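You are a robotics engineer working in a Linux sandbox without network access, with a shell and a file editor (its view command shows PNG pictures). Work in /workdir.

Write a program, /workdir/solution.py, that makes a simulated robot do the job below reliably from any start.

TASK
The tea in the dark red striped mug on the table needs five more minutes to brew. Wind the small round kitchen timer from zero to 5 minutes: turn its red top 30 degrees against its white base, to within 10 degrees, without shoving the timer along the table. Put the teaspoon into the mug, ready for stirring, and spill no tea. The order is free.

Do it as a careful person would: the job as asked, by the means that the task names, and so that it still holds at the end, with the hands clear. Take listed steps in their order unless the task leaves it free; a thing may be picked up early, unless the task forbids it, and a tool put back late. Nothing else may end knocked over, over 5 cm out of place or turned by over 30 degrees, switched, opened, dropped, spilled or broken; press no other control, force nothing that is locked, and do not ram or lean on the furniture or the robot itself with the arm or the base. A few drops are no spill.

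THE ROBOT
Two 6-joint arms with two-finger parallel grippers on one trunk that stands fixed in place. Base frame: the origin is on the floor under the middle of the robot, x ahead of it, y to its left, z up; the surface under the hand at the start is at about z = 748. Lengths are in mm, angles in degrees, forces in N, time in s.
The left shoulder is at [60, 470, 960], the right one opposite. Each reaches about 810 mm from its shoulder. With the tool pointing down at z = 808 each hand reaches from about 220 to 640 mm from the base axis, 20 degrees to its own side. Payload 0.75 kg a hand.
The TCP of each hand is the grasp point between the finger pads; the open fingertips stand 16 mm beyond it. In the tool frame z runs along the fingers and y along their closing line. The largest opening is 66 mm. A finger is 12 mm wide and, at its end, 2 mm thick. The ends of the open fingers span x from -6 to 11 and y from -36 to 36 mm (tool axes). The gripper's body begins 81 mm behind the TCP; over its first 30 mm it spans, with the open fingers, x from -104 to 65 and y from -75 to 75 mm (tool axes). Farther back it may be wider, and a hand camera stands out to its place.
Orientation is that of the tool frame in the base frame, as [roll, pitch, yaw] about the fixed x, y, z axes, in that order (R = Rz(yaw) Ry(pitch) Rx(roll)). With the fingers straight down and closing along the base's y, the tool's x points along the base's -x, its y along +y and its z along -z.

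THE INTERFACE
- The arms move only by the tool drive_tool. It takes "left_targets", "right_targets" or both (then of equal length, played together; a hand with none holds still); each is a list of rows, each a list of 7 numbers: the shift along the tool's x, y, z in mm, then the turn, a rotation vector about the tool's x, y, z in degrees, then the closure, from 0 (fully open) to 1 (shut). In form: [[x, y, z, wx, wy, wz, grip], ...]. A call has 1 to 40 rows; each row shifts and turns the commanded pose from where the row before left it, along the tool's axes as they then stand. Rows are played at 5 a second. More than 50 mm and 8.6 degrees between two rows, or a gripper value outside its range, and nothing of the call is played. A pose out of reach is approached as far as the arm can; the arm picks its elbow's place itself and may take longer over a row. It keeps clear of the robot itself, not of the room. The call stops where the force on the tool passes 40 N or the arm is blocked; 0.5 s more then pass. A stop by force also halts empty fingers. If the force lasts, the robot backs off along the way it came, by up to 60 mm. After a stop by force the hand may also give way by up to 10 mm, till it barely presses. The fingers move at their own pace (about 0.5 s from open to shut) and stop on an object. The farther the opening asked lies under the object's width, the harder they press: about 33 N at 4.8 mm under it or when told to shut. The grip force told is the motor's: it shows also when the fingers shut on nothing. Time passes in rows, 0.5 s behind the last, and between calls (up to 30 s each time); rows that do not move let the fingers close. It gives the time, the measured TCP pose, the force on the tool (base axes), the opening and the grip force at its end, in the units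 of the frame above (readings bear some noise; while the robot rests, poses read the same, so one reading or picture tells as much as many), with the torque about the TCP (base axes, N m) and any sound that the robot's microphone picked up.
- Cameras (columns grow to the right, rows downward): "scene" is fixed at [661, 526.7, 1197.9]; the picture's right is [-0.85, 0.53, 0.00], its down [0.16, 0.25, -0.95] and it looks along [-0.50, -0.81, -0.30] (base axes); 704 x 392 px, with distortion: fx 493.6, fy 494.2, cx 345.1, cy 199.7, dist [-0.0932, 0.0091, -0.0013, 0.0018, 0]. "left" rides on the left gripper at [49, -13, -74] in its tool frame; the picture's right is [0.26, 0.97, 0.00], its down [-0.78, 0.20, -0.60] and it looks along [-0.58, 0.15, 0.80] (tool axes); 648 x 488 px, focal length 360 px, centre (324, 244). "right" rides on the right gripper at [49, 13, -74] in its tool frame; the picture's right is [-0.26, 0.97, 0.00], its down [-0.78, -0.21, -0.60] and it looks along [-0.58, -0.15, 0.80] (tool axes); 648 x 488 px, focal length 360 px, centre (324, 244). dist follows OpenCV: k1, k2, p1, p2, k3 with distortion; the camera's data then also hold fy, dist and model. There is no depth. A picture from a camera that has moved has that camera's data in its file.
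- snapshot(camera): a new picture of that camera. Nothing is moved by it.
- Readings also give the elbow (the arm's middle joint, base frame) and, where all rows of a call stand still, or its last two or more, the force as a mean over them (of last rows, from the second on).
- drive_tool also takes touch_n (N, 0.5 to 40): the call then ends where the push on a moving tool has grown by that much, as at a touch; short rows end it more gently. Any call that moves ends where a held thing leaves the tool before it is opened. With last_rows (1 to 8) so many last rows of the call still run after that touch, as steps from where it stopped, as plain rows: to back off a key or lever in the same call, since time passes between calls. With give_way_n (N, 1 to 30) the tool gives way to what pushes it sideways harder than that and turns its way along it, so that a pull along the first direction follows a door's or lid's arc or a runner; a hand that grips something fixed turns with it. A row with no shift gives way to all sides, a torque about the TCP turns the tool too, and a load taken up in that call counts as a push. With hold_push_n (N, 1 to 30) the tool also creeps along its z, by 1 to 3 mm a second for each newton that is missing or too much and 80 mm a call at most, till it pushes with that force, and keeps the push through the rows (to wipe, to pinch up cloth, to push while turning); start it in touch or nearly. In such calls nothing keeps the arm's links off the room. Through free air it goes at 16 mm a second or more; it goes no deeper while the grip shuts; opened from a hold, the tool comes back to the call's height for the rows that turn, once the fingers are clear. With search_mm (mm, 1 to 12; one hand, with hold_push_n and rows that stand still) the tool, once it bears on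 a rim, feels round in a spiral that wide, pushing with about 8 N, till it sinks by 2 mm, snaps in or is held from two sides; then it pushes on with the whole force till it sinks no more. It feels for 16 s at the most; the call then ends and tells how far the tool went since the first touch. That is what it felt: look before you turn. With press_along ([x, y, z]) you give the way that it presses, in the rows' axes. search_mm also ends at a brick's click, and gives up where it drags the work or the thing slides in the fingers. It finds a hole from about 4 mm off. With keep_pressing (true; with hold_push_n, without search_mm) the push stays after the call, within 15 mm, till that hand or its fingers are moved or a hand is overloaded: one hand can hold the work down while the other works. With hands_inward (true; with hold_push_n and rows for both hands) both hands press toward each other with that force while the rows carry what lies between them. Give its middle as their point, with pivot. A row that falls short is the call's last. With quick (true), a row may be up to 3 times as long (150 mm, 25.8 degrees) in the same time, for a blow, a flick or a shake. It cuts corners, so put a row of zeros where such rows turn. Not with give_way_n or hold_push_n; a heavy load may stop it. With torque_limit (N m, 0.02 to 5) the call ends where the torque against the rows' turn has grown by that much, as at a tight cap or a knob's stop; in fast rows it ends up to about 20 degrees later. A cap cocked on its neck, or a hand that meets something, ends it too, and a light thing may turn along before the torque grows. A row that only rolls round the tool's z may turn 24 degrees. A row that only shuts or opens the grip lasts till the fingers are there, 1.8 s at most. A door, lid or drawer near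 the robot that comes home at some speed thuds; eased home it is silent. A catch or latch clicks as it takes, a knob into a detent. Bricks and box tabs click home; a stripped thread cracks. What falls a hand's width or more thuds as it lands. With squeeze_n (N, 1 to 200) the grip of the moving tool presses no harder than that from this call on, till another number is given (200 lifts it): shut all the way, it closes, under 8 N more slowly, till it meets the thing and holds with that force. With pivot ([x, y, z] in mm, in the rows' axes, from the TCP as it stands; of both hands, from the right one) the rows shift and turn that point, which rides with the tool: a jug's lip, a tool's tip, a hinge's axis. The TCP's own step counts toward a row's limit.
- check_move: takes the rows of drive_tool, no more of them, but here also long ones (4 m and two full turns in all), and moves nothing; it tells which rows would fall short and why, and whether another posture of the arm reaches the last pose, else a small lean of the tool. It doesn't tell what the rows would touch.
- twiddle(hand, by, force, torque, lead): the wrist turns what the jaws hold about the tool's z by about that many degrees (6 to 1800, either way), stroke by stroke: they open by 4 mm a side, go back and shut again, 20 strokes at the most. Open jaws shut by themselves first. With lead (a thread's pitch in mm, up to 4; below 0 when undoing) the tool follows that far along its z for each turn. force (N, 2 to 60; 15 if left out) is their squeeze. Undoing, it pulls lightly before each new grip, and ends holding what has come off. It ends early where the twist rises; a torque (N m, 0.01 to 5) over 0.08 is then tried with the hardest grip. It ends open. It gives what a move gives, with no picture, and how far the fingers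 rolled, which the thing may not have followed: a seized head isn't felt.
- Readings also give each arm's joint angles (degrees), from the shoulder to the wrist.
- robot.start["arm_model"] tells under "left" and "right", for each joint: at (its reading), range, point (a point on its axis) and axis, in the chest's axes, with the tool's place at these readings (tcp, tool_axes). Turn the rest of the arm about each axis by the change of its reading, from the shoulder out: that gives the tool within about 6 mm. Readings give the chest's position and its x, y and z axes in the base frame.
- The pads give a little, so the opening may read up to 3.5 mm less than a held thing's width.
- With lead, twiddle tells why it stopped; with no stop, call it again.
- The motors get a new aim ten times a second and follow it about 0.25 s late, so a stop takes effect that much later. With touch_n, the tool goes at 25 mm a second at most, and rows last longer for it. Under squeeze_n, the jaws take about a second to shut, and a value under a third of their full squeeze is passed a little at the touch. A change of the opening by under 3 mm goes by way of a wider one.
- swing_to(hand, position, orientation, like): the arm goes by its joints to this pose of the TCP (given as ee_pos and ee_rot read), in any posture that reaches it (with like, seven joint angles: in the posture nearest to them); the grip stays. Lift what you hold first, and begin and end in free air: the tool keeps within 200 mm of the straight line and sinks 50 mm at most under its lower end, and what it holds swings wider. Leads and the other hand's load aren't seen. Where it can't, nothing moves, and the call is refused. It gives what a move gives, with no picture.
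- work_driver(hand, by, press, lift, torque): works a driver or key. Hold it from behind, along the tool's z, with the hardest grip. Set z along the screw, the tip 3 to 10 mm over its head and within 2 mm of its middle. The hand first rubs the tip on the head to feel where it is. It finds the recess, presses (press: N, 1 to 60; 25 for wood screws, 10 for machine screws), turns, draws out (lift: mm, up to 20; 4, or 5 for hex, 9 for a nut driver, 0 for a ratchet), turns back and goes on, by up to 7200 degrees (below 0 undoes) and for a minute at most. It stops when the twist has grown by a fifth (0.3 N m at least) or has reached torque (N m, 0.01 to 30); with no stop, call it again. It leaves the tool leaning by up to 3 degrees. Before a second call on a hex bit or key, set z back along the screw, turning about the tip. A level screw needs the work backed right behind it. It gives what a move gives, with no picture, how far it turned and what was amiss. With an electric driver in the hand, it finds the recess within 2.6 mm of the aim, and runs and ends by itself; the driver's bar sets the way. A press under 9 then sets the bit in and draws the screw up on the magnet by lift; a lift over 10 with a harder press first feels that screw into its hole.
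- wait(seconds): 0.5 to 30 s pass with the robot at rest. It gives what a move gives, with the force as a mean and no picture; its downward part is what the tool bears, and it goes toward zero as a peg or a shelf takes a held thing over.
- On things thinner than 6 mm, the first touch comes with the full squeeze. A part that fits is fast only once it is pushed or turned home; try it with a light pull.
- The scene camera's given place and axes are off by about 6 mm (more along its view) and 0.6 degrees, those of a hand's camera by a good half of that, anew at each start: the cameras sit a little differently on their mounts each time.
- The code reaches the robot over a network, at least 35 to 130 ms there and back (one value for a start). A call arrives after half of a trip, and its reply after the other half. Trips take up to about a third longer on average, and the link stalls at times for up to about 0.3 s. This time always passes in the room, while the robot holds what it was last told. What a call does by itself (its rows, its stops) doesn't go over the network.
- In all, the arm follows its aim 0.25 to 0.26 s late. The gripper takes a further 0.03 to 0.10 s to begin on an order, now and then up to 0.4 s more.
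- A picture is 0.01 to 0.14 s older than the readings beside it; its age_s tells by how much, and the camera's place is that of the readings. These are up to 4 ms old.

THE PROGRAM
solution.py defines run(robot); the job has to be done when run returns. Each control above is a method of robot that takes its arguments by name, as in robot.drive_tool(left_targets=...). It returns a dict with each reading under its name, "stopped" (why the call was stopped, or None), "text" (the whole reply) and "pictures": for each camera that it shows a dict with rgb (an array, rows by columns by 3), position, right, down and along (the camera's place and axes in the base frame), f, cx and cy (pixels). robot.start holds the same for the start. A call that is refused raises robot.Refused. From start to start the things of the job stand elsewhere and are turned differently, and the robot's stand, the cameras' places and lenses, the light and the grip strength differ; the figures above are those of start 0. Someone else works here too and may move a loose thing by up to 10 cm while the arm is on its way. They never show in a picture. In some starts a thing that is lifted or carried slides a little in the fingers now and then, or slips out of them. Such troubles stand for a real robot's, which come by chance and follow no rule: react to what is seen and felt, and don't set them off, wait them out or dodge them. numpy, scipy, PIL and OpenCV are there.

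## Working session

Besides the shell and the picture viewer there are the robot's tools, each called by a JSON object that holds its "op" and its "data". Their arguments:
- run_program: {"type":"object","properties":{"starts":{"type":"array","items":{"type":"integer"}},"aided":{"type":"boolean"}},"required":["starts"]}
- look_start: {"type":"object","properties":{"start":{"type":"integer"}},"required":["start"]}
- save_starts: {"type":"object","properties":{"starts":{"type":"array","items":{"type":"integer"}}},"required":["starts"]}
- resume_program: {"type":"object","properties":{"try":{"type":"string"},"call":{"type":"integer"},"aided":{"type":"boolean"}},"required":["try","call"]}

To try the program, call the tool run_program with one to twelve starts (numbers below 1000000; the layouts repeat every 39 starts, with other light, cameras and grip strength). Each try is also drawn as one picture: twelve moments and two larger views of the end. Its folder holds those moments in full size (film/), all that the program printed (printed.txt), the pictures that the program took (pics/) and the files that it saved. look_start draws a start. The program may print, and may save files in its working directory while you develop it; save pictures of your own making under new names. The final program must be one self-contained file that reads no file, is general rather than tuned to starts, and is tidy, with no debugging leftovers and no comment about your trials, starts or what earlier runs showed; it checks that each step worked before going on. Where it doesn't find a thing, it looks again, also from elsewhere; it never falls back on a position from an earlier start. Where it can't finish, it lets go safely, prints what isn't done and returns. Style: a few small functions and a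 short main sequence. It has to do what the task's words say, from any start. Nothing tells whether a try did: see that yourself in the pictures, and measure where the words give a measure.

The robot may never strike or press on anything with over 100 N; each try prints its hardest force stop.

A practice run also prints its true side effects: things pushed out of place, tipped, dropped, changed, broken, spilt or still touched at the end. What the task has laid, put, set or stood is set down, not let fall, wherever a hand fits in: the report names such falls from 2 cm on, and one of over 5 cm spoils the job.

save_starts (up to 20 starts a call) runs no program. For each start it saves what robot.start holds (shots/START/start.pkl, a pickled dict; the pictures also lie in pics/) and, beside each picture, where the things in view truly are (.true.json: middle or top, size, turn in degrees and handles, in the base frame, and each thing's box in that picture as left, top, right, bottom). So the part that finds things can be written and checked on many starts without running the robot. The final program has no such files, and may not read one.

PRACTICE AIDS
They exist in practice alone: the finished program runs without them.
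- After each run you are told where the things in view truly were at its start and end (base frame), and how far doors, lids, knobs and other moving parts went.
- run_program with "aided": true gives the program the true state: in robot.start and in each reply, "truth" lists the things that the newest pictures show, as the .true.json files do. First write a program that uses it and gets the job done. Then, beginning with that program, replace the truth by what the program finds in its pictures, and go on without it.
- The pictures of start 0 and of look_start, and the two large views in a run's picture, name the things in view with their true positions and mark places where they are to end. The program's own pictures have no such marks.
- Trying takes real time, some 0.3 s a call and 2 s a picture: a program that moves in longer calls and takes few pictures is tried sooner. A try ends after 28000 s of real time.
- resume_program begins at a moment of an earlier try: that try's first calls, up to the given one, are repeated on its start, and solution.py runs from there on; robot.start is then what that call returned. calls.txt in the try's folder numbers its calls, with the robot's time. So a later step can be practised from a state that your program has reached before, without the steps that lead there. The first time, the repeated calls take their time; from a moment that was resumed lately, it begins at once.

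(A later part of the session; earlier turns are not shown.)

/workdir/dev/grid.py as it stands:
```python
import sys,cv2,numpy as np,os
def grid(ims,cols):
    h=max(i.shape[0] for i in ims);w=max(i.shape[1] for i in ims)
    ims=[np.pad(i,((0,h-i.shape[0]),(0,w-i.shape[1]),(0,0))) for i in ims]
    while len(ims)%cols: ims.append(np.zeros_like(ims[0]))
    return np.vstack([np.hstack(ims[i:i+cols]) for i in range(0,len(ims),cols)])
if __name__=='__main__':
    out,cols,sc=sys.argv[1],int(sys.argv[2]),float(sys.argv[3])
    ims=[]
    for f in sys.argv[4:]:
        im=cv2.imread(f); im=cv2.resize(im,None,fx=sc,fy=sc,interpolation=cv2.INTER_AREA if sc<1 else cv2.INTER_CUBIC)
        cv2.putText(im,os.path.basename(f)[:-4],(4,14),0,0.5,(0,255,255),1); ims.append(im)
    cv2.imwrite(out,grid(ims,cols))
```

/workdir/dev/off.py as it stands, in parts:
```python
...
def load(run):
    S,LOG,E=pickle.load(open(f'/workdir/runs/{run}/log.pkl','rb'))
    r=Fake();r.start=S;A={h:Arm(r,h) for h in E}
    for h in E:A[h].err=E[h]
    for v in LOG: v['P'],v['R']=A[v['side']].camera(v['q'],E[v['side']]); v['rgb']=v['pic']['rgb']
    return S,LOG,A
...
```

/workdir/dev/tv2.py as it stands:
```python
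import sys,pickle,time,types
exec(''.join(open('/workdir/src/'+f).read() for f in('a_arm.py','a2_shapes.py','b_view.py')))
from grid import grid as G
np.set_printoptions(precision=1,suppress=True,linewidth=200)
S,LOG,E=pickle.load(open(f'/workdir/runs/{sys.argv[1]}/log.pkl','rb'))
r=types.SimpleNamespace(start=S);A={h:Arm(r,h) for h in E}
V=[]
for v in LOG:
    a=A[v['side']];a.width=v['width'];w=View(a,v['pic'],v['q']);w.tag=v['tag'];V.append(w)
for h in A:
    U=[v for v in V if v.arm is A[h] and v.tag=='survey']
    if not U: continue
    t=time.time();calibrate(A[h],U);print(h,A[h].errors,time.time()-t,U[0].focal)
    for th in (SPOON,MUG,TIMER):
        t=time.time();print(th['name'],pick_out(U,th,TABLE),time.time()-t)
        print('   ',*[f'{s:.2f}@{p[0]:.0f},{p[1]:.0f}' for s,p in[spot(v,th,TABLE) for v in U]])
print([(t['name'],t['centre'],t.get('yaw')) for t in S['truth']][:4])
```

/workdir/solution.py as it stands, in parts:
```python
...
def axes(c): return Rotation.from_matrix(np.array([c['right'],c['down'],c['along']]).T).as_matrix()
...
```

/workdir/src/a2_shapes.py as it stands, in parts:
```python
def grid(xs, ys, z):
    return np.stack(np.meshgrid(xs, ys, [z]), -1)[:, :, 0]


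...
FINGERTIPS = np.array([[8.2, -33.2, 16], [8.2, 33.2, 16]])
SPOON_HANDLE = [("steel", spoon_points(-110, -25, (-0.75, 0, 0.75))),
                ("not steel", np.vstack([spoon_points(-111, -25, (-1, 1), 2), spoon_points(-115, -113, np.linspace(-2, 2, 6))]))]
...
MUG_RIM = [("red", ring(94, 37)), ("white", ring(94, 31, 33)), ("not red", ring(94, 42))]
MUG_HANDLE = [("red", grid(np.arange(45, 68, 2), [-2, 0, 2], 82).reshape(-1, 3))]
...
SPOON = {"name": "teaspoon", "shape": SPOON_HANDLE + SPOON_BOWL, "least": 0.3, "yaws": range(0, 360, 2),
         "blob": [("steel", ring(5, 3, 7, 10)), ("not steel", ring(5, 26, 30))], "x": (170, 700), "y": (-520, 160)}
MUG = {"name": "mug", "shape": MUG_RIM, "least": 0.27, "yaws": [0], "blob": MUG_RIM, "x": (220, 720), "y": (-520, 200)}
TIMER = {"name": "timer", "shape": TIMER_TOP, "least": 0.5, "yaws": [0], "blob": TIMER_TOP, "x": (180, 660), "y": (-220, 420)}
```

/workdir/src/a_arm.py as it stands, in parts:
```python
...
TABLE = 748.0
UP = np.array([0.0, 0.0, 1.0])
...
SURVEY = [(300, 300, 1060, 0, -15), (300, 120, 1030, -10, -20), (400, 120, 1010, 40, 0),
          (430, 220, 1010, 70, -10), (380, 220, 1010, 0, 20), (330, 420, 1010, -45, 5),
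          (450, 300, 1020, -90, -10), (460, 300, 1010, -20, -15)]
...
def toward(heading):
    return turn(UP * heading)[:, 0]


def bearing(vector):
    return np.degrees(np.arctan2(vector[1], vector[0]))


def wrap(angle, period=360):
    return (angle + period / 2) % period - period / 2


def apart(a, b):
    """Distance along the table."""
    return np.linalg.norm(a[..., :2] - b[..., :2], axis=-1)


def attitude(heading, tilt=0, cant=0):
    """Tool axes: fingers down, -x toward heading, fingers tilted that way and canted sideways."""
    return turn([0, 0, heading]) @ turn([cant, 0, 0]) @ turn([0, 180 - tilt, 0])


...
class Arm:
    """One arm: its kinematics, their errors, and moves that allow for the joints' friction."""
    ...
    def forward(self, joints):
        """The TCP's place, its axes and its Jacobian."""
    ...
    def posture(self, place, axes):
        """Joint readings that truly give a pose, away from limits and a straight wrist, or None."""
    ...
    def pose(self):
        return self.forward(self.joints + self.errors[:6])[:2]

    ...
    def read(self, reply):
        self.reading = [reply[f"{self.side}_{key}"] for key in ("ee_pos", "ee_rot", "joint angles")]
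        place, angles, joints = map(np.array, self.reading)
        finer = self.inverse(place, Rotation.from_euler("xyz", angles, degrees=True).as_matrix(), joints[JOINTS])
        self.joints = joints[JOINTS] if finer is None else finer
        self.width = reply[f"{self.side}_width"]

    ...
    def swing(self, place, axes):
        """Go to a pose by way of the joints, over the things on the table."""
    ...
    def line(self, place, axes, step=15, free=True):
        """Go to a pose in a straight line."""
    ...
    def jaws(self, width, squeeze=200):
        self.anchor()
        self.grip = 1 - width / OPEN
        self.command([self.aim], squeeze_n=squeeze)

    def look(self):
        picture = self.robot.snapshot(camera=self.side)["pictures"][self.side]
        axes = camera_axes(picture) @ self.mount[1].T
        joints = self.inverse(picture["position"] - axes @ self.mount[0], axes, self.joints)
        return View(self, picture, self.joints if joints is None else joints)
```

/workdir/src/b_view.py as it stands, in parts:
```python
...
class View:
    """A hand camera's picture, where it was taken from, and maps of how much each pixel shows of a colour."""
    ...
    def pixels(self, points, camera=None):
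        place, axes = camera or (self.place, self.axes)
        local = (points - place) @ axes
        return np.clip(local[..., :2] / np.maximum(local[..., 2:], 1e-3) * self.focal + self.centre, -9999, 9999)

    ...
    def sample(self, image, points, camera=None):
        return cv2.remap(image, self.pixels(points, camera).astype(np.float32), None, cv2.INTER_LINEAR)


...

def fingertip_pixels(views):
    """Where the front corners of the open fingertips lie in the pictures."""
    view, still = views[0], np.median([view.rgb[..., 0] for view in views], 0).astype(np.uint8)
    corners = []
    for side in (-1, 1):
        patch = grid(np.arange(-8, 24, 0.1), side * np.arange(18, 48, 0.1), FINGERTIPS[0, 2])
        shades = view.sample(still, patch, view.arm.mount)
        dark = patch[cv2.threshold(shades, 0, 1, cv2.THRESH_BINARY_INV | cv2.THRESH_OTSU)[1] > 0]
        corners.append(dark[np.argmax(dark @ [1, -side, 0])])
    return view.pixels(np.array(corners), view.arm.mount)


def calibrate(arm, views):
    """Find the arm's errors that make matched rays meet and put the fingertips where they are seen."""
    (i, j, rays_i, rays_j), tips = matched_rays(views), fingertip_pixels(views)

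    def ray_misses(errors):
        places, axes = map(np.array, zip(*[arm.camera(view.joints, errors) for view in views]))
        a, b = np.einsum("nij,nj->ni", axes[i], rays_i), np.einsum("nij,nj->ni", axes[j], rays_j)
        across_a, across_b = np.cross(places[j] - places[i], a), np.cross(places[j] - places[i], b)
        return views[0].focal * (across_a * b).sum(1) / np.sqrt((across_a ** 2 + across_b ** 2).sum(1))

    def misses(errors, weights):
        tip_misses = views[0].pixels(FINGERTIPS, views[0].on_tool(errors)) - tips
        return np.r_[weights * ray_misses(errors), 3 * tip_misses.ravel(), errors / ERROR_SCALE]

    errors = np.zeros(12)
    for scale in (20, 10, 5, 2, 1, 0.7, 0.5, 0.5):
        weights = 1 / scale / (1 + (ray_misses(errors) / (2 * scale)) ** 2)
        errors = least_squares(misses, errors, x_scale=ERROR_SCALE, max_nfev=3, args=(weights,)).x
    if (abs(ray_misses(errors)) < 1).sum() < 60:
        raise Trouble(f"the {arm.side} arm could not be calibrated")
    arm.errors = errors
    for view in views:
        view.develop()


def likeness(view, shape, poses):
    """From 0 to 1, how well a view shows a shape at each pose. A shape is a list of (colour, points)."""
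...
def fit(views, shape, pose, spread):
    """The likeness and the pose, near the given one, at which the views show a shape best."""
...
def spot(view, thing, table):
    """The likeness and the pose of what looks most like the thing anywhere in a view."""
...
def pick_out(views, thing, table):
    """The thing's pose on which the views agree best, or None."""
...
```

View /workdir/dev/g.png

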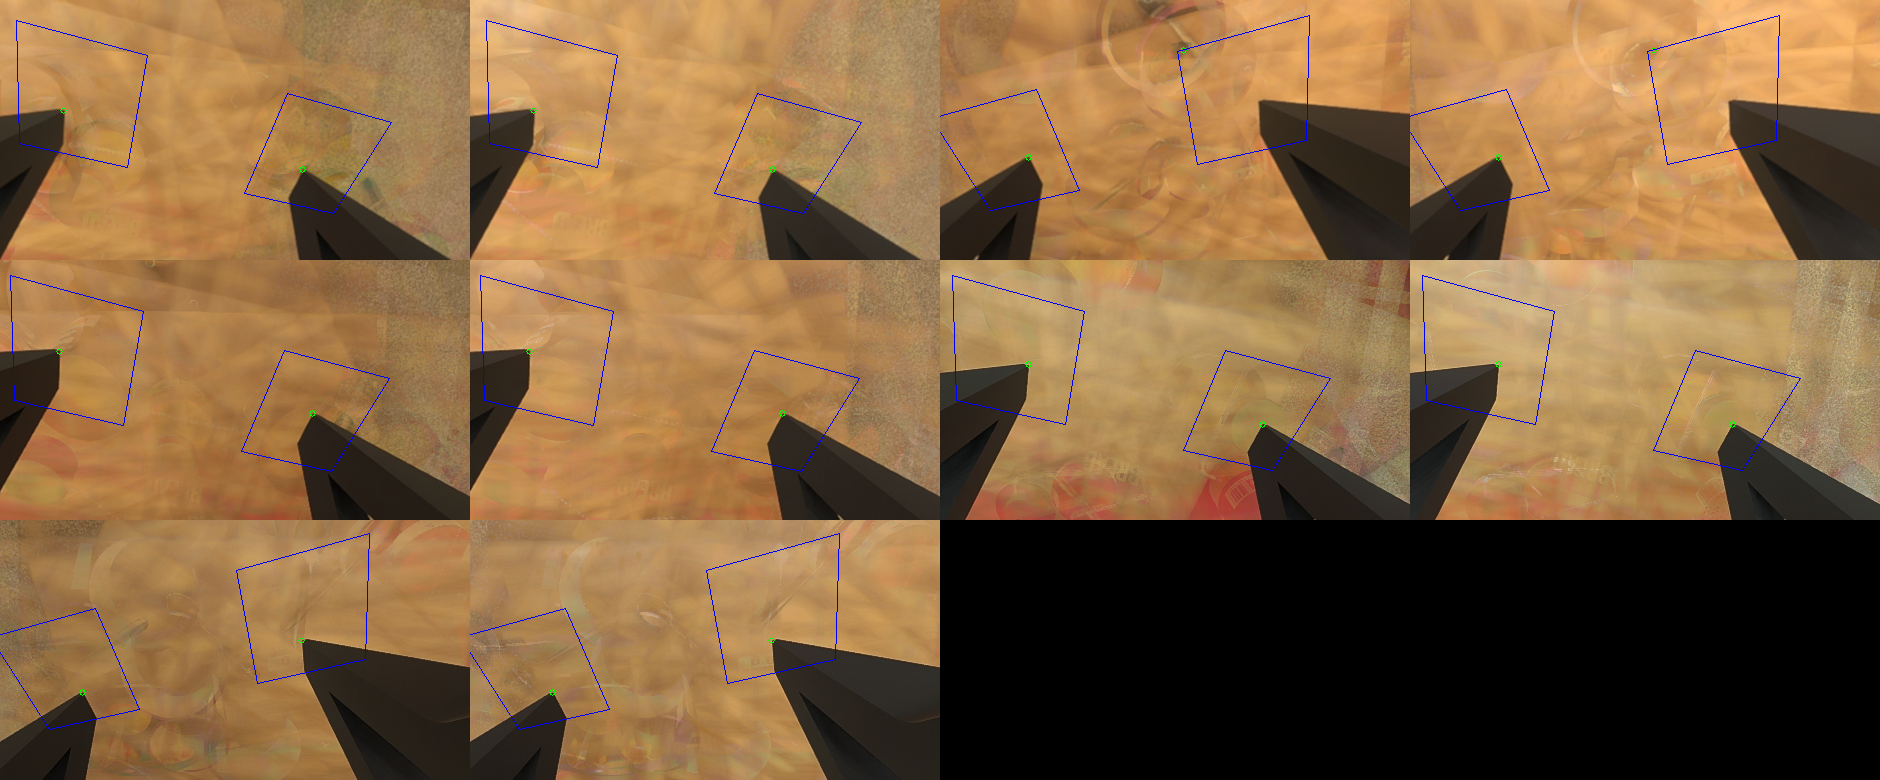

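```bash
cd /workdir/src && python3 - <<'EOF'
b=open('b_view.py').read()
old=b[b.index('def fingertip_pixels'):b.index('def calibrate')]
new='''def fingertip_pixels(views):
    """Where the front corners of the open fingertips lie: they are what stays dark in all pictures."""
    view, still = views[0], np.sort([view.rgb[..., 0] for view in views], 0)[-2]
    corners = []
    for side in (-1, 1):
        patch = grid(np.arange(-14, 26, 0.1), side * np.arange(16, 52, 0.1), FINGERTIPS[0, 2])
        shades = view.sample(still, patch, view.arm.mount)
        blobs = cv2.connectedComponents(cv2.threshold(shades, 0, 1, cv2.THRESH_BINARY_INV | cv2.THRESH_OTSU)[1])[1]
        finger = patch[blobs == np.bincount(blobs[blobs > 0]).argmax()]
        corners.append(finger[np.argmax(finger @ [1, -side, 0])])
    return view.pixels(np.array(corners), view.arm.mount)


'''
open('b_view.py','w').write(b.replace(old,new))
a=open('a2_shapes.py').read()
open('a2_shapes.py','w').write(a.replace('"least": 0.27','"least": 0.19'))
EOF
cat > tail.py <<'EOF'

# ---- development harness ----
import pickle as _pk, time as _tm, traceback as _tb, functools as _ft
np.set_printoptions(precision=1,suppress=True,linewidth=220)
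_V=[];_ARMS={};_CUR={};_STACK=[];_TR=[]
def say(*a):
    with open('log.txt','a') as f: print(*a,file=f)
def _short(x):
    if isinstance(x,np.ndarray): return str(x) if x.size<=6 else 'A'
    if isinstance(x,(float,np.floating)): return f'{x:.2f}'
    if isinstance(x,(list,tuple)): return '('+','.join(map(_short,x))+')' if len(x)<5 else f'[{len(x)}]'
    if isinstance(x,Arm): return x.side[0]
    if isinstance(x,View): return f'v{x.n}'
    if isinstance(x,dict): return x.get('name','{}')
    if hasattr(x,'name'): return x.name
    return str(x)[:30]
class _Proxy:
    def __init__(s,r): s._r=r; s.n=0
    def __getattr__(s,k):
        f=getattr(s._r,k)
        if k in('start','Refused'): return f
        def g(**kw):
            r=f(**kw); s.n+=1
            _CUR.update({k:v for k,v in r.items() if k not in('pictures','text')}); _CUR['n']=s.n
            _TR.append((s.n,k,'>'.join(_STACK),{k:v for k,v in r.items() if k not in('pictures','text')}))
            x={q:r[q] for q in r if q not in s._r.start and 'allow' not in q and 'mean' not in q}
            if r.get('stopped') or (x and k!='snapshot'): say('   !!',s.n,k,r.get('stopped'),x)
            return r
        return g
def truth(): return {t['name']:t for t in _CUR.get('truth') or []}
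_look=Arm.look
def _look2(s):
    v=_look(s); v.n=len(_V); v.tag='>'.join(_STACK); _ARMS[s.side]=s
    _V.append(dict(side=s.side,joints=v.joints,width=v.width,png=cv2.imencode('.png',v.rgb)[1],f=v.focal,cx=v.centre[0]+.5,cy=v.centre[1]+.5,tag=v.tag,truth=truth(),call=_CUR['n'],clock=_CUR.get('clock'))); return v
Arm.look=_look2
def _trace(name):
    f=globals()[name]
    def g(*a,**k):
        _STACK.append(name)
        try: r=f(*a,**k)
        except Exception as e:
            say(' '*len(_STACK)+name,'RAISED',repr(e)); raise
        finally: _STACK.pop()
        say(' '*(len(_STACK)+1)+name,*map(_short,a),'->',_short(r),f"#{_CUR.get('n')} v{len(_V)-1} t{_CUR.get('clock')}"); return r
    globals()[name]=g
for _n in TRACE:
    if _n in globals(): _trace(_n)
_run=run
def run(robot):
    try: _run(_Proxy(robot))
    except Exception: say(_tb.format_exc()); print(_tb.format_exc()[-400:])
    finally: _pk.dump((robot.start,_V,{h:a.errors for h,a in _ARMS.items()},_TR),open('log.pkl','wb'))
EOF
cat > x_spoon.py <<'EOF'
PINCH = np.array([2.0, 0.0, 16.0])
GRIP_AT = -84.0
def hand_points(width):
    finger = [[x, side * (width / 2 + y), z] for side in (-1, 1)
              for x, y, z in np.vstack([np.linspace((-2, 3, 16), (-19, 17, -32), 4), np.linspace((9, 3, 16), (27, 17, -32), 4), [(-22,25,-60),(27,25,-60)]])]
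    rail = [[x, y, -81] for x in (-20, 20) for y in range(-75, 76, 25)]
    camera = [[x, y, z] for x, z in ((52, -62), (65, -72)) for y in (-33, 0, 33)]
    body = [[x, y, -108] for x in (-60, -82, -104) for y in (-22, 22)]
    return np.array(finger + rail + camera + body)
def posts(mug, timer=None):
    P=[(*mug[:2],39,mug[2]+95)]+[(*(mug[:2]+r*toward(mug[3])[:2]),12,mug[2]+87) for r in (48,65)]+[(-9830,0,1e4,835)]
    if timer is not None: P.append((*timer[:2],31,timer[2]+60))
    return np.array(P)
def clearance(place, axes, width, P):
    X=(hand_points(width)@axes.T+place)[:,None]
    return np.maximum(apart(X,P)-P[:,2],X[...,2]-P[:,3]).min()
def park(a): a.swing(np.array([300,a.sign*470,1080]),attitude(0))
def survey(arm):
    V=[]
    for x,y,z,h,t in SURVEY:
        arm.swing(np.array([x,arm.sign*y,z]),attitude(arm.sign*h,t)); V.append(arm.look())
    calibrate(arm,V); say(arm.side,arm.errors); return V
def plan_grasp(arm,spoon,P,want):
    C=[]
    for tilt,cant,twist in itertools.product(range(-25,21,5),(0,-6,6,-12,12),(0,-10,10)):
        A=attitude(spoon[3]+180+twist,tilt,cant); p=spoon[:3]+GRIP_AT*toward(spoon[3])-A@PINCH
        c=clearance(p,A,36,P); C.append((abs(tilt-want)+2*abs(cant)+2*abs(twist)+4*max(0,15-c),tilt,cant,twist,c))
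    for _,tilt,cant,twist,c in sorted(C):
        A=attitude(spoon[3]+180+twist,tilt,cant); p=spoon[:3]+GRIP_AT*toward(spoon[3])-A@PINCH
        if all(arm.posture(p+UP*h,A) is not None for h in(-5,130)): return tilt,cant,twist,c
def plan_insert(arm,mug,tip,tilt,P):
    C=[]
    for h in range(-180,180,10):
        A=attitude(h,tilt); ends=[mug[:3]+UP*125-A@tip,mug[:3]+UP*8-18*toward(h)-A@tip]
        Q=[arm.posture(p,A) for p in ends]
        if any(q is None for q in Q): continue
        c=clearance(ends[1],A,30,P); j4=min(q[4] for q in Q)
        C.append((abs(wrap(h-60))/4+3*max(0,25-c)+max(0,40-j4),h,c,j4))
    return min(C)[1:]
def run(robot):
    L,R=Arm(robot,'left'),Arm(robot,'right')
    want=[0,-15,-25][int(robot.start['right_ee_pos'][0])%3]
    park(R); VL=survey(L); park(L); V=survey(R)
    spoon=pick_out(V,SPOON,TABLE); mug=pick_out(V,MUG,spoon[2]); timer=pick_out(V,TIMER,spoon[2])
    def look_mug(mug):
        h=bearing(mug[:3]-R.shoulder); t=np.clip((apart(mug,R.shoulder)-420)/8,0,30); A=attitude(h,t)
        R.swing(mug[:3]+UP*95-A@[-6,13,150],A); v=R.look(); s,m=spot(v,MUG,spoon[2]); s2,m2=fit([v],MUG_RIM,m,[1,1,5,0]); say('mug',s,m,s2,m2)
        yaws=np.arange(0,360,5); m[3]=yaws[np.mean([likeness(u,MUG_HANDLE,np.array([[*m[:3],y] for y in yaws])) for u in V+[v]],0).argmax()]
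        return m
    mug=look_mug(mug); say('mug',mug,truth().get('red mug'))
    for attempt in range(3):
        tilt,cant,twist,c=plan_grasp(R,spoon,posts(mug,timer),want)
        def goal(hh):
            A=attitude(spoon[3]+180+twist,tilt,cant); return spoon[:3]+GRIP_AT*toward(spoon[3])-A@PINCH+UP*hh,A
        p,A=goal(130); off=toward(spoon[3])*max(0,75+3*tilt)
        R.swing(p+off*(R.posture(p+off,A) is not None),A); v=R.look()
        s,spoon=fit([v],SPOON['shape'],spoon,[3,3,0,2]); say('hover',s,spoon); ok=s>.2
        for hh in (100,60,35,20,12):
            if not ok: break
            R.line(*goal(hh),step=10); v=R.look(); s,x=fit([v],SPOON_HANDLE,spoon,[2,2,0,.5]); say('down',hh,s,x,R.pose()[0]-goal(hh)[0])
            if hh==35: R.jaws(36)
            t=truth().get('teaspoon'); ok=t is None or apart(np.array(t['centre']),spoon[:3]-43*toward(spoon[3]))<25
        if ok: break
        R.line(*goal(130)); R.jaws(66); U=[]
        for x,y,z,h,t in SURVEY[:4]: R.swing(np.array([x,-y,z]),attitude(-h,t)); U.append(R.look())
        spoon=pick_out(U,SPOON,spoon[2])
    stall=0
    for k in range(10):
        z=(R.pose()[0]-goal(0)[0])[2]; R.line(*goal(z-4),step=2,free=False); e=R.pose()[0]-goal(0)[0]; say('touch',e,R.aim-R.joints,_CUR['right_wrist_force'])
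        stall=stall+1 if z-e[2]<1 else 0
        if stall==2: break
    R.look(); R.jaws(0); p,A=R.pose(); say('shut',R.width,p-goal(0)[0]); R.look()
    table=(p+A@PINCH)[2]; tip=A.T@(np.r_[spoon[:2],table+6]+24*toward(spoon[3])-p); say('tip',tip,'table',table); tip[1]=0
    def tr(tag):
        t=truth().get('teaspoon'); p,A=R.pose(); say(tag,'w',R.width,t and (A.T@(t['centre']+shift-p),t['centre'],t['yaw'],t['tilt'],t['foot_top_z']))
    t=truth()['teaspoon']; shift=np.r_[spoon[:2],table+4]-43.5*toward(spoon[3])-t['centre']; say('shift',shift); tr('shut')
    R.line(p+UP*15,A,step=4); R.look(); tr('lift15')
    R.line(p+UP*140,A); R.look(); tr('lift140')
    spoon[2]=table
    d=apart(mug,L.shoulder); h=bearing(mug[:3]-L.shoulder); r=min(d-280,650); pl=np.r_[(L.shoulder+r*toward(h))[:2],1020]
    mug=look_mug(mug); tr('overmug')
    L.swing(pl,attitude(h,32))
    th=90-22+tilt
    h,c,j4=plan_insert(R,mug,tip,th,posts(mug,timer)); A=attitude(h,th)
    def at(z,back): return mug[:3]+UP*z-back*toward(h)-A@tip
    R.swing(at(170,0),A); R.look(); L.look(); tr('above')
    R.line(at(115,0),A); R.look(); L.look(); tr('pre'); say(R.pose()[0]-at(115,0),truth().get('red mug'))
    R.line(at(80,0),A,step=8)
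    R.line(at(25,15),A,step=8); R.line(at(11,18),A,step=4); R.look(); L.look(); tr('in'); say(R.pose()[0]-at(11,18))
    R.jaws(30); R.look(); tr('open')
    p,A=R.pose(); R.line(p-A[:,2]*30+UP*15,A,step=8); R.line(p-A[:,2]*40+UP*90,A); L.look(); R.jaws(66); park(L); look_mug(mug); tr('end')
TRACE=['pick_out','plan_grasp','plan_insert']
EOF
cat a_arm.py a2_shapes.py b_view.py x_spoon.py tail.py > ../solution.py; cd ../dev; python3 tv2.py 007_start0 | grep -A4 ^right
```

```text
right [-0.   0.1  0.2  4.3 -2.4 -2.  -0.  -0.2  0.1  3.4 -3.4 -3. ] 1.144690752029419 359.5
teaspoon [ 448.6 -174.5  743.8  207.2] 0.9916961193084717
    0.43@447,-175 0.68@447,-174 0.64@447,-173 0.55@449,-174 0.67@446,-175 0.21@393,-267 0.46@451,-175 0.13@696,-332
mug [ 416.2 -273.   749.7   -0.6] 0.4827432632446289
    0.32@417,-272 0.03@572,43 0.12@693,-344 0.37@416,-271 0.37@415,-272 0.30@416,-274 0.44@416,-273 0.43@416,-273
```

{"op": "run_program", "data": {"starts": [39,41], "aided": true}}

```text
start 39: the program ran to its end; ended at 118 s after 84 calls; force stops 0; side effects: none; picture: runs/010_start39/film.png
truly, at the start (base frame, mm): dial middle [319.0, 13.0, 796.0], turned to 0.0 degrees (shut 0.0, open 355.0); teaspoon middle [487.0, -168.0, 752.0], turned -154.0 degrees; red mug middle [428.0, -288.0, 796.0], turned -15.0 degrees; kitchen timer middle [319.0, 13.0, 765.0], turned 115.0 degrees; lid middle [350.0, 263.0, 941.0], turned -90.0 degrees; orange juice bottle middle [350.0, 263.0, 847.0], turned -90.0 degrees
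truly, at the end (base frame, mm): dial middle [319.0, 13.0, 796.0], turned to 0.0 degrees (shut 0.0, open 355.0); teaspoon middle [487.0, -168.0, 752.0], turned -154.0 degrees; red mug middle [428.0, -288.0, 796.0], turned -15.0 degrees; lid middle [350.0, 263.0, 941.0], turned -90.0 degrees; orange juice bottle middle [350.0, 263.0, 847.0], turned -90.0 degrees; satsuma middle [722.0, -340.0, 783.0], turned -8.0 degrees; kitchen scale tare button middle [694.0, -175.0, 767.0], slid to -0.0 (shut 0.0, open 2.0); kitchen timer middle [319.0, 13.0, 765.0], turned 115.0 degrees; fruit bowl middle [770.0, -340.0, 772.0], turned 90.0 degrees; apple middle [794.0, -302.0, 788.0], turned 33.0 degrees; apple middle [788.0, -378.0, 788.0], turned 86.0 degrees
truly, parts that move: dial turns from 0 (shut) to 355 (open) degrees: 0 at the start, 0 to 0 on the way, 0 at the end; bread bin lid turns from 0 (shut) to 78 (open) degrees: -0 at the start, -0 to -0 on the way, -0 at the end; kitchen scale tare button slides from 0 (shut) to 2 (open) mm: -0 at the start, -0 to -0 on the way, -0 at the end

start 41: the program ran to its end; ended at 109 s after 74 calls; force stops 1, the hardest at 43 N; side effects: none; picture: runs/010_start41/film.png
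truly, at the start (base frame, mm): dial middle [456.0, -23.0, 796.0], turned to 0.0 degrees (shut 0.0, open 355.0); teaspoon middle [352.0, -337.0, 752.0], turned 75.0 degrees; red mug middle [493.0, -196.0, 796.0], turned -85.0 degrees; kitchen timer middle [456.0, -23.0, 765.0], turned 138.0 degrees; lid middle [300.0, 284.0, 941.0], turned -90.0 degrees; orange juice bottle middle [300.0, 284.0, 847.0], turned -90.0 degrees; satsuma middle [672.0, -340.0, 783.0], turned -8.0 degrees; bread bin lid middle [635.0, 200.0, 864.0], turned to -0.0 degrees (shut 0.0, open 78.0); kitchen scale tare button middle [644.0, -175.0, 767.0], slid to -0.0 (shut 0.0, open 2.0)
truly, at the end (base frame, mm): dial middle [456.0, -23.0, 796.0], turned to 0.0 degrees (shut 0.0, open 355.0); teaspoon middle [328.0, -249.0, 752.0], turned 81.0 degrees; red mug middle [493.0, -196.0, 796.0], turned -85.0 degrees; lid middle [300.0, 284.0, 941.0], turned -90.0 degrees; kitchen timer middle [456.0, -23.0, 765.0], turned 138.0 degrees; orange juice bottle middle [300.0, 284.0, 847.0], turned -90.0 degrees; kitchen scale tare button middle [644.0, -175.0, 767.0], slid to -0.0 (shut 0.0, open 2.0); satsuma middle [672.0, -340.0, 783.0], turned -8.0 degrees; fruit bowl middle [720.0, -340.0, 772.0], turned 90.0 degrees; apple middle [744.0, -302.0, 788.0], turned 33.0 degrees; apple middle [738.0, -378.0, 788.0], turned 86.0 degrees; kitchen scale middle [730.0, -120.0, 757.0], turned -90.0 degrees
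truly, parts that move: dial turns from 0 (shut) to 355 (open) degrees: 0 at the start, 0 to 0 on the way, 0 at the end; bread bin lid turns from 0 (shut) to 78 (open) degrees: -0 at the start, -0 to -0 on the way, -0 at the end; kitchen scale tare button slides from 0 (shut) to 2 (open) mm: -0 at the start, -0 to -0 on the way, -0 at the end
s
    self.command([self.aim], squeeze_n=squeeze)
    ~~~~~~~~~~~~^^^^^^^^^^^^^^^^^^^^^^^^^^^^^^^
  File "solution.py", line 147, in command
    raise Trouble(f"a move was cut short: {cut_short}")
<run_path>.Trouble: a move was cut short: stopped in row 1 (right hand): the force on the tool passed its limit at 43 N (the readings are from after the stop); the commanded pose is now the measured one
```

```bash
cd /workdir/runs && cat 010_start39/log.txt; head -50 010_start41/log.txt | cut -c1-250
```

```text
left [ 0.   0.3 -0.3  0.5  2.  -0.9  0.1  0.2  0.2  1.2  2.8 -1.1]
right [-0.   0.4 -0.3  4.3 -2.2 -1.8 -0.1  0.4  0.1 -2.1 -0.7  2. ]
 pick_out [8] teaspoon 748.00 -> [ 448.2 -175.3  743.3  207.3] #36 v15 t53.2
 pick_out [8] mug 743.33 -> [ 415.5 -273.   750.     4.5] #36 v15 t53.2
 pick_out [8] timer 743.33 -> [316.1  22.3 743.3   0.1] #36 v15 t53.2
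mug 0.23523839 [ 419.5 -274.7  743.3   -3.3] 0.6452033 [ 414.6 -273.3  755.6   -3.3]
mug [ 419.5 -274.7  743.3  350. ] {'name': 'red mug', 'centre': [428.0, -288.0, 796.0], 'size': [115.0, 78.0, 95.0], 'yaw': -15.0, 'tilt': 0, 'foot_top_z': [748.0, 843.0]}
 plan_grasp r [ 448.2 -175.3  743.3  207.3] A -15 -> (0,0,0,62.27) #38 v16 t58.1
hover 0.6365571 [ 448.  -175.2  743.3  207. ]
down 100 0.7683113 [ 448.9 -175.2  743.3  207.8] [-0.6  0.4 -1.6]
down 60 0.8406552 [ 448.9 -174.9  743.3  207. ] [-1.3 -0.6 -5.1]
down 35 0.8708723 [ 448.9 -174.9  743.3  207. ] [-1.2  0.2 -1.8]
down 20 0.8806164 [ 449.  -174.6  743.3  207. ] [2.8 2.1 3.2]
down 12 0.8546286 [ 449.1 -174.8  743.3  207. ] [-0.5 -0.5 -1.1]
touch [-0.9  0.   7.1] [-0.  -0.3  0.1  0.1 -0.6 -0.4] [2.1, 2.3, 4.5]
touch [2.  0.8 6.5] [-0.  -0.1 -0.9  0.2 -0.3 -0.1] [-21.0, -14.5, 3.9]
touch [1.6 1.1 6.6] [-0.  -0.  -1.   0.2  0.7 -0.1] [2.9, 1.0, 3.4]
shut 0.0 [1.6 0.9 6.4]
tip [111.9   0.    8.9] table 749.6717750384938
shift [-0.3 12.6  1.7]
shut w 0.0 (array([44.4, -0. , 11.6]), [487.0, -168.0, 752.0], -154.0, 0, [748.0, 756.0])
lift15 w 0.0 (array([41.3, -0.5, 17.9]), [487.0, -168.0, 752.0], -154.0, 0, [748.0, 756.0])
lift140 w 0.0 (array([ 43.3,   1.1, 147.7]), [487.0, -168.0, 752.0], -154.0, 0, [748.0, 756.0])
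mug 0.606365 [ 414.4 -273.1  749.7   -0.5] 0.6844853 [ 411.8 -274.7  760.5   -0.5]
overmug w 0.0 (array([-120.6,   85.3,  234.1]), [487.0, -168.0, 752.0], -154.0, 0, [748.0, 756.0])
 plan_insert r [ 414.4 -273.1  749.7  345. ] [111.9   0.    8.9] 68 A -> (60,5.79,45.92) #64 v27 t87.7
above w 0.0 (array([215.8,  -2.3, 202.2]), [487.0, -168.0, 752.0], -154.0, 0, [748.0, 756.0])
pre w 0.0 (array([164.6,  -1.3, 181.4]), [487.0, -168.0, 752.0], -154.0, 0, [748.0, 756.0])
[-0.9 -1.9  2.4] {'name': 'red mug', 'centre': [428.0, -288.0, 796.0], 'size': [115.0, 78.0, 95.0], 'yaw': -15.0, 'tilt': 0, 'foot_top_z': [748.0, 843.0]}
in w 0.0 (array([ 59.5,  -0.9, 157. ]), [487.0, -168.0, 752.0], -154.0, 0, [748.0, 756.0])
[ 0.8 -1.3 -0. ]
open w 29.9 (array([ 58.8,  -0.8, 157.2]), [487.0, -168.0, 752.0], -154.0, 0, [748.0, 756.0])
mug 0.5753445 [ 415.1 -272.9  749.7   -4. ] 0.67689323 [ 412.5 -274.6  759.9   -4. ]
end w 66.2 (array([-130.1,   76.7,  240.1]), [487.0, -168.0, 752.0], -154.0, 0, [748.0, 756.0])
left [ 0.   0.2  0.2 -2.6 -0.5  0.1 -0.2 -0.1 -0.3 -0.3 -0.7 -8.9]
right [-0.   0.5 -0.3  2.5  2.7 -2.2 -0.4  0.6 -0.3 -0.  -3.1  0.5]
 pick_out [8] teaspoon 748.00 -> [ 351.6 -287.7  746.1   75.7] #36 v15 t55.5
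 pick_out [8] mug 746.09 -> [ 478.  -172.2  748.2    0.2] #36 v15 t55.5
 pick_out [8] timer 746.09 -> [440.1 -17.2 744.4  -1.1] #36 v15 t55.5
mug 0.3899365 [ 479.9 -172.4  746.1   -0.6] 0.54226756 [ 477.4 -174.4  753.6   -0.6]
mug [ 479.9 -172.4  746.1  270. ] {'name': 'red mug', 'centre': [493.0, -196.0, 796.0], 'size': [115.0, 78.0, 95.0], 'yaw': -85.0, 'tilt': 0, 'foot_top_z': [748.0, 843.0]}
 plan_grasp r [ 351.6 -287.7  746.1   75.7] A -25 -> (-25,0,0,81.40) #38 v16 t61.0
hover 0.5760136 [ 350.7 -287.6  746.1   75.6]
down 100 0.7862448 [ 349.8 -289.5  746.1   75.9] [-0.2 -0.7  0.7]
down 60 0.0 [ 348.9 -285.8  746.1   76.6] [-0.1 -0.6  0.3]
 pick_out (v20,v21,v22,v23) teaspoon 746.09 -> [ 320.1 -201.7  746.1   82.8] #54 v23 t86.9
 plan_grasp r [ 320.1 -201.7  746.1   82.8] A -25 -> (-25,0,0,63.14) #54 v23 t86.9
hover 0.5676951 [ 319.3 -202.2  746.1   82.7]
down 100 0.7636678 [ 319.1 -202.4  746.1   83. ] [1.5 0.1 1.7]
down 60 0.79122883 [ 318.7 -203.1  746.1   83.4] [0.2 0.1 0.6]
down 35 0.74906325 [ 318.7 -203.3  746.1   83.6] [ 0.6 -0.6  0.4]
down 20 0.6821593 [ 318.3 -203.2  746.1   83.9] [0.4 0.4 0.1]
down 12 0.6915126 [ 320.4 -203.1  746.1   81.4] [-1.5 -1.6 -1.4]
touch [3.  1.  7.7] [ 0.2  0.1 -0.7  0.1 -0.1 -0.1] [-10.1, -3.9, 5.0]
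touch [0.5 0.4 3.6] [ 0.  -0.1  0.2 -0.2 -0.2  0.4] [2.4, 1.7, 3.3]
touch [0.2 0.4 1.6] [ 0.1  0.4 -0.1  0.  -0.5  0.1] [-4.1, -3.4, 15.4]
touch [1.2 0.8 1.7] [ 0.4  0.8 -1.   0.8 -0.7  0.5] [-16.8, -15.3, 29.0]
touch [1.  0.8 1.7] [ 0.3  0.8 -1.   1.2 -0.7  0.1] [-16.0, -16.4, 27.3]
   !! 74 drive_tool stopped in row 1 (right hand): the force on the tool passed its limit at 43 N (the readings are from after the stop); the commanded pose is now the measured one {'stops so far': '1, the hardest at 43 N', 'stopped in row 1 (right h
Traceback (most recent call last):
  File "solution.py", line 520, in run
    try: _run(_Proxy(robot))
         ~~~~^^^^^^^^^^^^^^^
  File "solution.py", line 450, in run
    R.look(); R.jaws(0); p,A=R.pose(); say('shut',R.width,p-goal(0)[0]); R.look()
              ~~~~~~^^^
  File "solution.py", line 187, in jaws
    self.command([self.aim], squeeze_n=squeeze)
    ~~~~~~~~~~~~^^^^^^^^^^^^^^^^^^^^^^^^^^^^^^^
  File "solution.py", line 147, in command
    raise Trouble(f"a move was cut short: {cut_short}")
<run_path>.Trouble: a move was cut short: stopped in row 1 (right hand): the force on the tool passed its limit at 43 N (the readings are from after the stop); the commanded pose is now the measured one
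```

View /workdir/runs/010_start39/film.png

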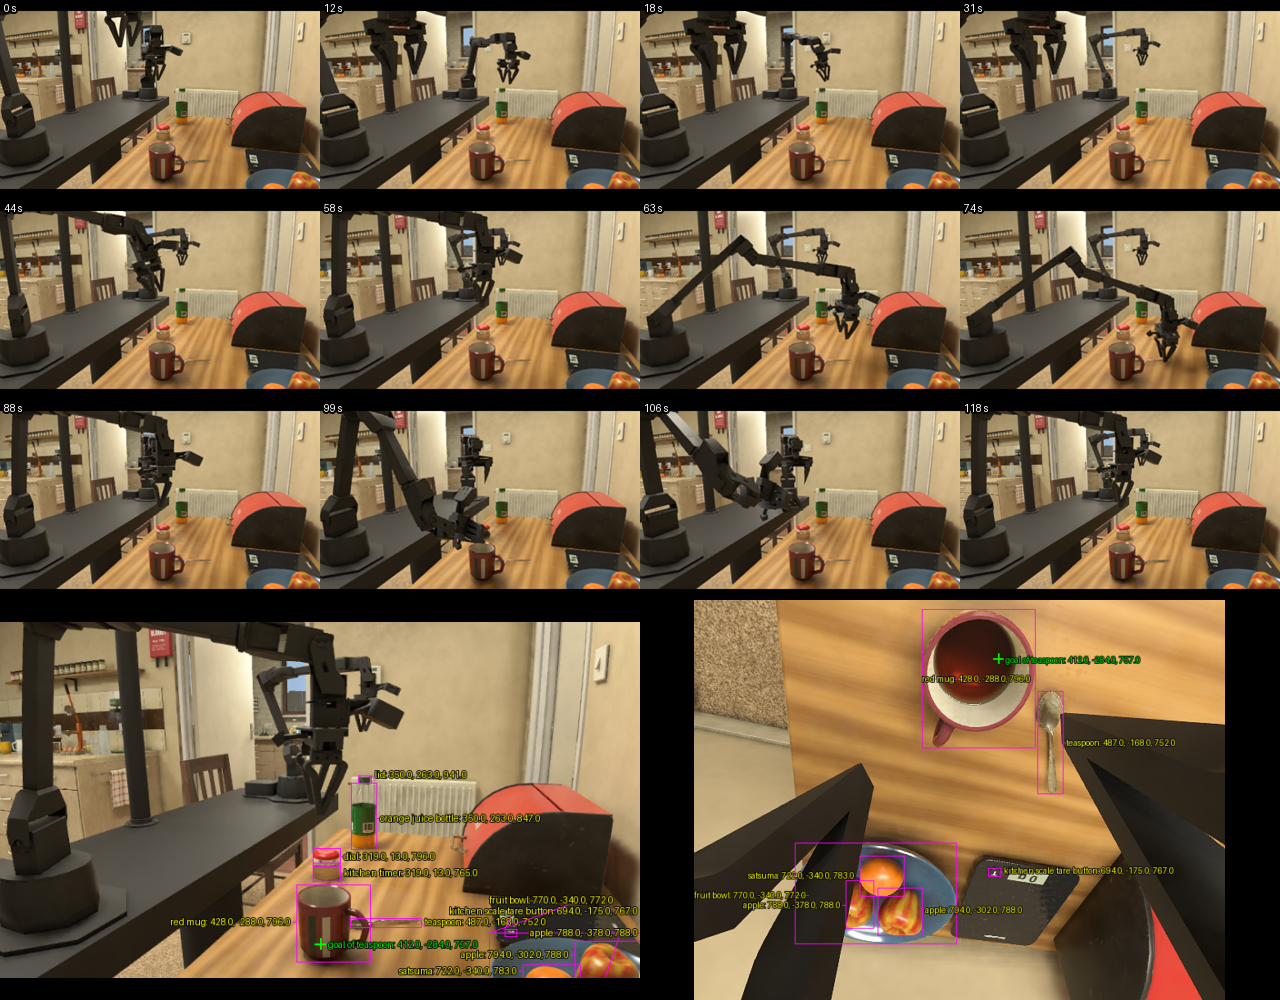

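```bash
cd /workdir/dev && cat > new.py <<'EOF'
import sys,pickle,time,types,os,glob
_f=os.environ.get('SRC','a_arm.py a2_shapes.py b_view.py').split()
exec(''.join(open('/workdir/src/'+f).read() for f in _f))
from grid import grid as G
np.set_printoptions(precision=1,suppress=True,linewidth=220)
def load(run,pics=True):
    S,LOG,E,TR=pickle.load(open(f'/workdir/runs/{run}/log.pkl','rb'))
    r=types.SimpleNamespace(start=S);A={h:Arm(r,h) for h in ('left','right')}
    for h in E:A[h].errors=E[h]
    V=[]
    for n,v in enumerate(LOG):
        if pics is False or (callable(pics) and not pics(n,v)): continue
        a=A[v['side']];a.width=v['width'];w=View(a,dict(v,rgb=cv2.imdecode(v['png'],1)),v['joints']);w.tag=v['tag'];w.n=n;w.truth=v['truth'];w.clock=v['clock'];V.append(w)
    return S,A,V,TR
def show(V,cols=5,sc=.5,out='g.png',draw=None):
    ims=[]
    for v in V:
        im=v.rgb[...,::-1].copy()
        if draw: draw(v,im)
        im=cv2.resize(im,None,fx=sc,fy=sc,interpolation=cv2.INTER_AREA);cv2.putText(im,f'{v.n} {v.arm.side[0]}',(4,14),0,.5,(0,255,255),1);ims.append(im)
    cv2.imwrite(out,G(ims,cols))
def dots(v,im,X,c=(0,255,0),r=1):
    for u in v.pixels(X).reshape(-1,2): cv2.circle(im,tuple(map(int,u.round())),r,c,-1)
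EOF
cat > tq.py <<'EOF'
from new import *
np.set_printoptions(precision=2,formatter={'float':lambda x:f'{x:6.2f}'})
S,A,V,TR=load(sys.argv[1],False);a=A[sys.argv[2]];lo,hi=int(sys.argv[3]),int(sys.argv[4]);q0=a.joints
for n,k,tag,r in TR:
    if k=='snapshot':continue
    a.read(r);p,R,J=a.forward(a.joints)
    tau=np.degrees(J[:3]).T@r[a.side+'_wrist_force']/1000+J[3:].T@r[a.side+'_torque']
    if lo<=n<=hi: print(n,f'z{a.pose()[0][2]:7.1f}','dq',(a.joints-q0).clip(-9,9),'tau',tau,'F',f"{np.linalg.norm(r[a.side+'_wrist_force']):.0f}",'w',a.width)
    q0=a.joints
EOF
python3 tq.py 010_start39 right 22 62;  python3 tq.py 010_start41 right 52 75; python3 -c "
from new import *
S,A,V,TR=load('010_start39',False);print({k:v for k,v in TR[54][3].items() if k!='truth'})"
```

```text
23 z 1029.7 dq [  9.00   9.00  -9.00   5.53   5.71   9.00] tau [  1.00   1.52   5.17  -0.36   2.97  -0.05] F 22 w 66.0
25 z 1007.5 dq [ -3.66   3.49  -3.93  -9.00  -9.00   9.00] tau [  0.42   0.03   2.43   0.20   2.46  -0.05] F 10 w 66.0
27 z 1008.7 dq [ -9.00  -9.00   9.00   9.00  -7.22   9.00] tau [ -0.09  -0.34  -5.67   0.37  -3.89  -0.05] F 22 w 66.0
29 z 1008.8 dq [  9.00  -9.00   9.00  -9.00  -9.00  -9.00] tau [  0.67   0.08  -4.76  -0.15  -2.92   0.10] F 17 w 66.0
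31 z 1014.1 dq [ -9.00  -9.00   9.00   9.00   9.00  -9.00] tau [  0.02  -0.32  -4.16   0.10  -2.95  -0.00] F 13 w 66.0
33 z 1015.7 dq [  9.00   9.00  -9.00  -9.00   9.00  -9.00] tau [ -0.91   1.46   5.23   0.12   2.95   0.03] F 19 w 66.0
35 z 1006.4 dq [ -4.78   9.00  -9.00   9.00   9.00   9.00] tau [  0.34   1.48   5.22  -0.02   3.20   0.01] F 22 w 66.0
37 z  995.0 dq [  4.34  -9.00   9.00  -5.07  -9.00  -2.48] tau [ -0.07   0.30  -4.71  -0.16  -3.20   0.04] F 18 w 66.0
39 z  890.0 dq [  9.00   9.00  -9.00   0.08  -7.96   9.00] tau [ -0.49   1.88   5.55  -0.10   3.84  -0.04] F 17 w 66.0
41 z  857.7 dq [ -1.04   9.00  -9.00   0.06   9.00  -0.93] tau [  0.54   4.04   7.47   0.58   5.56   0.06] F 31 w 66.0
43 z  814.3 dq [  0.01   2.81   2.97  -0.14  -5.14   0.51] tau [  0.20  -3.12  -2.35   0.05  -0.55  -0.02] F 7 w 66.0
45 z  792.5 dq [  0.02   1.68   0.97   0.12  -2.81  -0.20] tau [  0.35  -2.38  -1.72  -0.07  -0.29  -0.01] F 6 w 66.0
47 z  787.4 dq [ -0.04  -0.04   1.08   0.08  -1.07  -0.08] tau [  0.20  -3.01  -3.13  -0.08  -1.40   0.01] F 10 w 35.9
48 z  782.5 dq [  0.01   0.93  -0.88  -0.24  -1.26  -0.23] tau [ -0.26   2.38   6.34   0.20   5.42   0.05] F 25 w 35.9
50 z  770.2 dq [ -0.04   0.85   0.77   0.05  -0.68   0.49] tau [  0.05  -1.30   0.04  -0.11   0.85  -0.07] F 5 w 35.9
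52 z  766.5 dq [  0.01   0.23   0.29   0.17  -0.65   0.00] tau [  0.37  -2.66  -1.69   0.01  -0.12   0.00] F 5 w 35.9
53 z  765.9 dq [  0.01   0.18  -0.24  -0.35  -0.62  -0.24] tau [ -0.10   2.87   6.65   0.26   5.32  -0.02] F 26 w 35.9
54 z  765.9 dq [ -0.02  -0.07   0.13   0.21  -0.09   0.02] tau [ -0.44  -2.44  -1.78  -0.32  -0.52  -0.02] F 5 w 35.9
56 z  765.7 dq [  0.01   0.09  -0.14  -0.09   0.16  -0.07] tau [ -0.49  -0.35   1.62  -0.01   1.57   0.01] F 11 w 0.0
58 z  771.3 dq [ -0.00  -0.48  -0.18   0.29   1.53  -0.10] tau [  0.20   3.23   0.27   0.07  -1.60   0.00] F 10 w 0.0
60 z  901.4 dq [  0.06  -6.83  -9.00  -0.47   9.00   0.14] tau [  0.17   4.42   1.72   0.25  -0.93  -0.03] F 9 w 0.0
62 z  987.7 dq [ -8.78  -9.00   9.00   0.13  -9.00  -9.00] tau [  0.79  -0.15  -5.24   0.19  -3.34   0.03] F 19 w 0.0
53 z 1007.6 dq [ -9.00  -9.00   9.00   9.00  -7.62   9.00] tau [ -0.56  -0.92  -5.81   0.01  -3.76  -0.04] F 21 w 65.9
55 z  892.9 dq [ -8.74  -9.00   9.00   9.00  -9.00  -4.80] tau [ -0.31  -0.04  -3.92   0.48  -1.75  -0.05] F 13 w 65.9
57 z  861.4 dq [  0.08   5.08   2.26   4.98  -5.83  -6.10] tau [ -0.59  -2.08  -2.88   0.24  -0.44  -0.05] F 8 w 65.9
59 z  820.3 dq [  0.22   7.63   2.12   9.00  -7.09  -9.00] tau [ -0.33  -1.98  -2.37   0.24  -0.15  -0.07] F 7 w 65.9
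61 z  795.1 dq [ -0.02   5.31   0.48   8.27  -3.57  -9.00] tau [ -0.02  -1.92  -2.36   0.24   0.04  -0.09] F 7 w 65.9
63 z  794.5 dq [ -0.01   0.15   0.03   0.52   0.01  -0.73] tau [  0.27  -2.12  -2.54   0.38   0.12  -0.04] F 7 w 35.9
64 z  779.8 dq [ -0.04   3.34   0.18   7.29  -1.56  -8.19] tau [ -0.05  -2.01  -2.17   0.27   0.22  -0.05] F 6 w 35.9
66 z  770.3 dq [ -0.06   1.94  -0.02   1.91  -0.71  -2.39] tau [  0.55   0.07   3.49  -0.48   1.46  -0.05] F 11 w 35.9
68 z  767.4 dq [  0.09   1.03  -0.43   3.69  -0.51  -3.73] tau [  0.72   0.62   4.26  -0.52   1.25   0.01] F 12 w 35.9
69 z  763.3 dq [ -0.02   0.80   0.25   1.72  -0.11  -1.97] tau [  0.06  -1.53  -1.81   0.26   0.10  -0.01] F 4 w 35.9
70 z  761.3 dq [ -0.12   0.49   0.12   1.80   0.01  -1.90] tau [  0.02  -3.25   0.42  -0.19   0.93  -0.09] F 16 w 37.0
71 z  761.4 dq [ -0.06   0.08  -0.13   0.24   0.09  -1.55] tau [ -0.52  -3.66   6.37  -1.31   1.94  -0.23] F 37 w 38.2
72 z  761.4 dq [  0.07  -0.02  -0.04  -0.44  -0.04   0.86] tau [ -0.88  -3.14   6.53  -1.28   2.00  -0.17] F 36 w 37.6
74 z  761.5 dq [  0.26   0.16   0.01   0.12   0.85  -0.28] tau [ -0.37  -2.13  -5.51   0.96  -0.15   0.11] F 12 w 34.0
{'stopped': None, 'taken': ''}
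```

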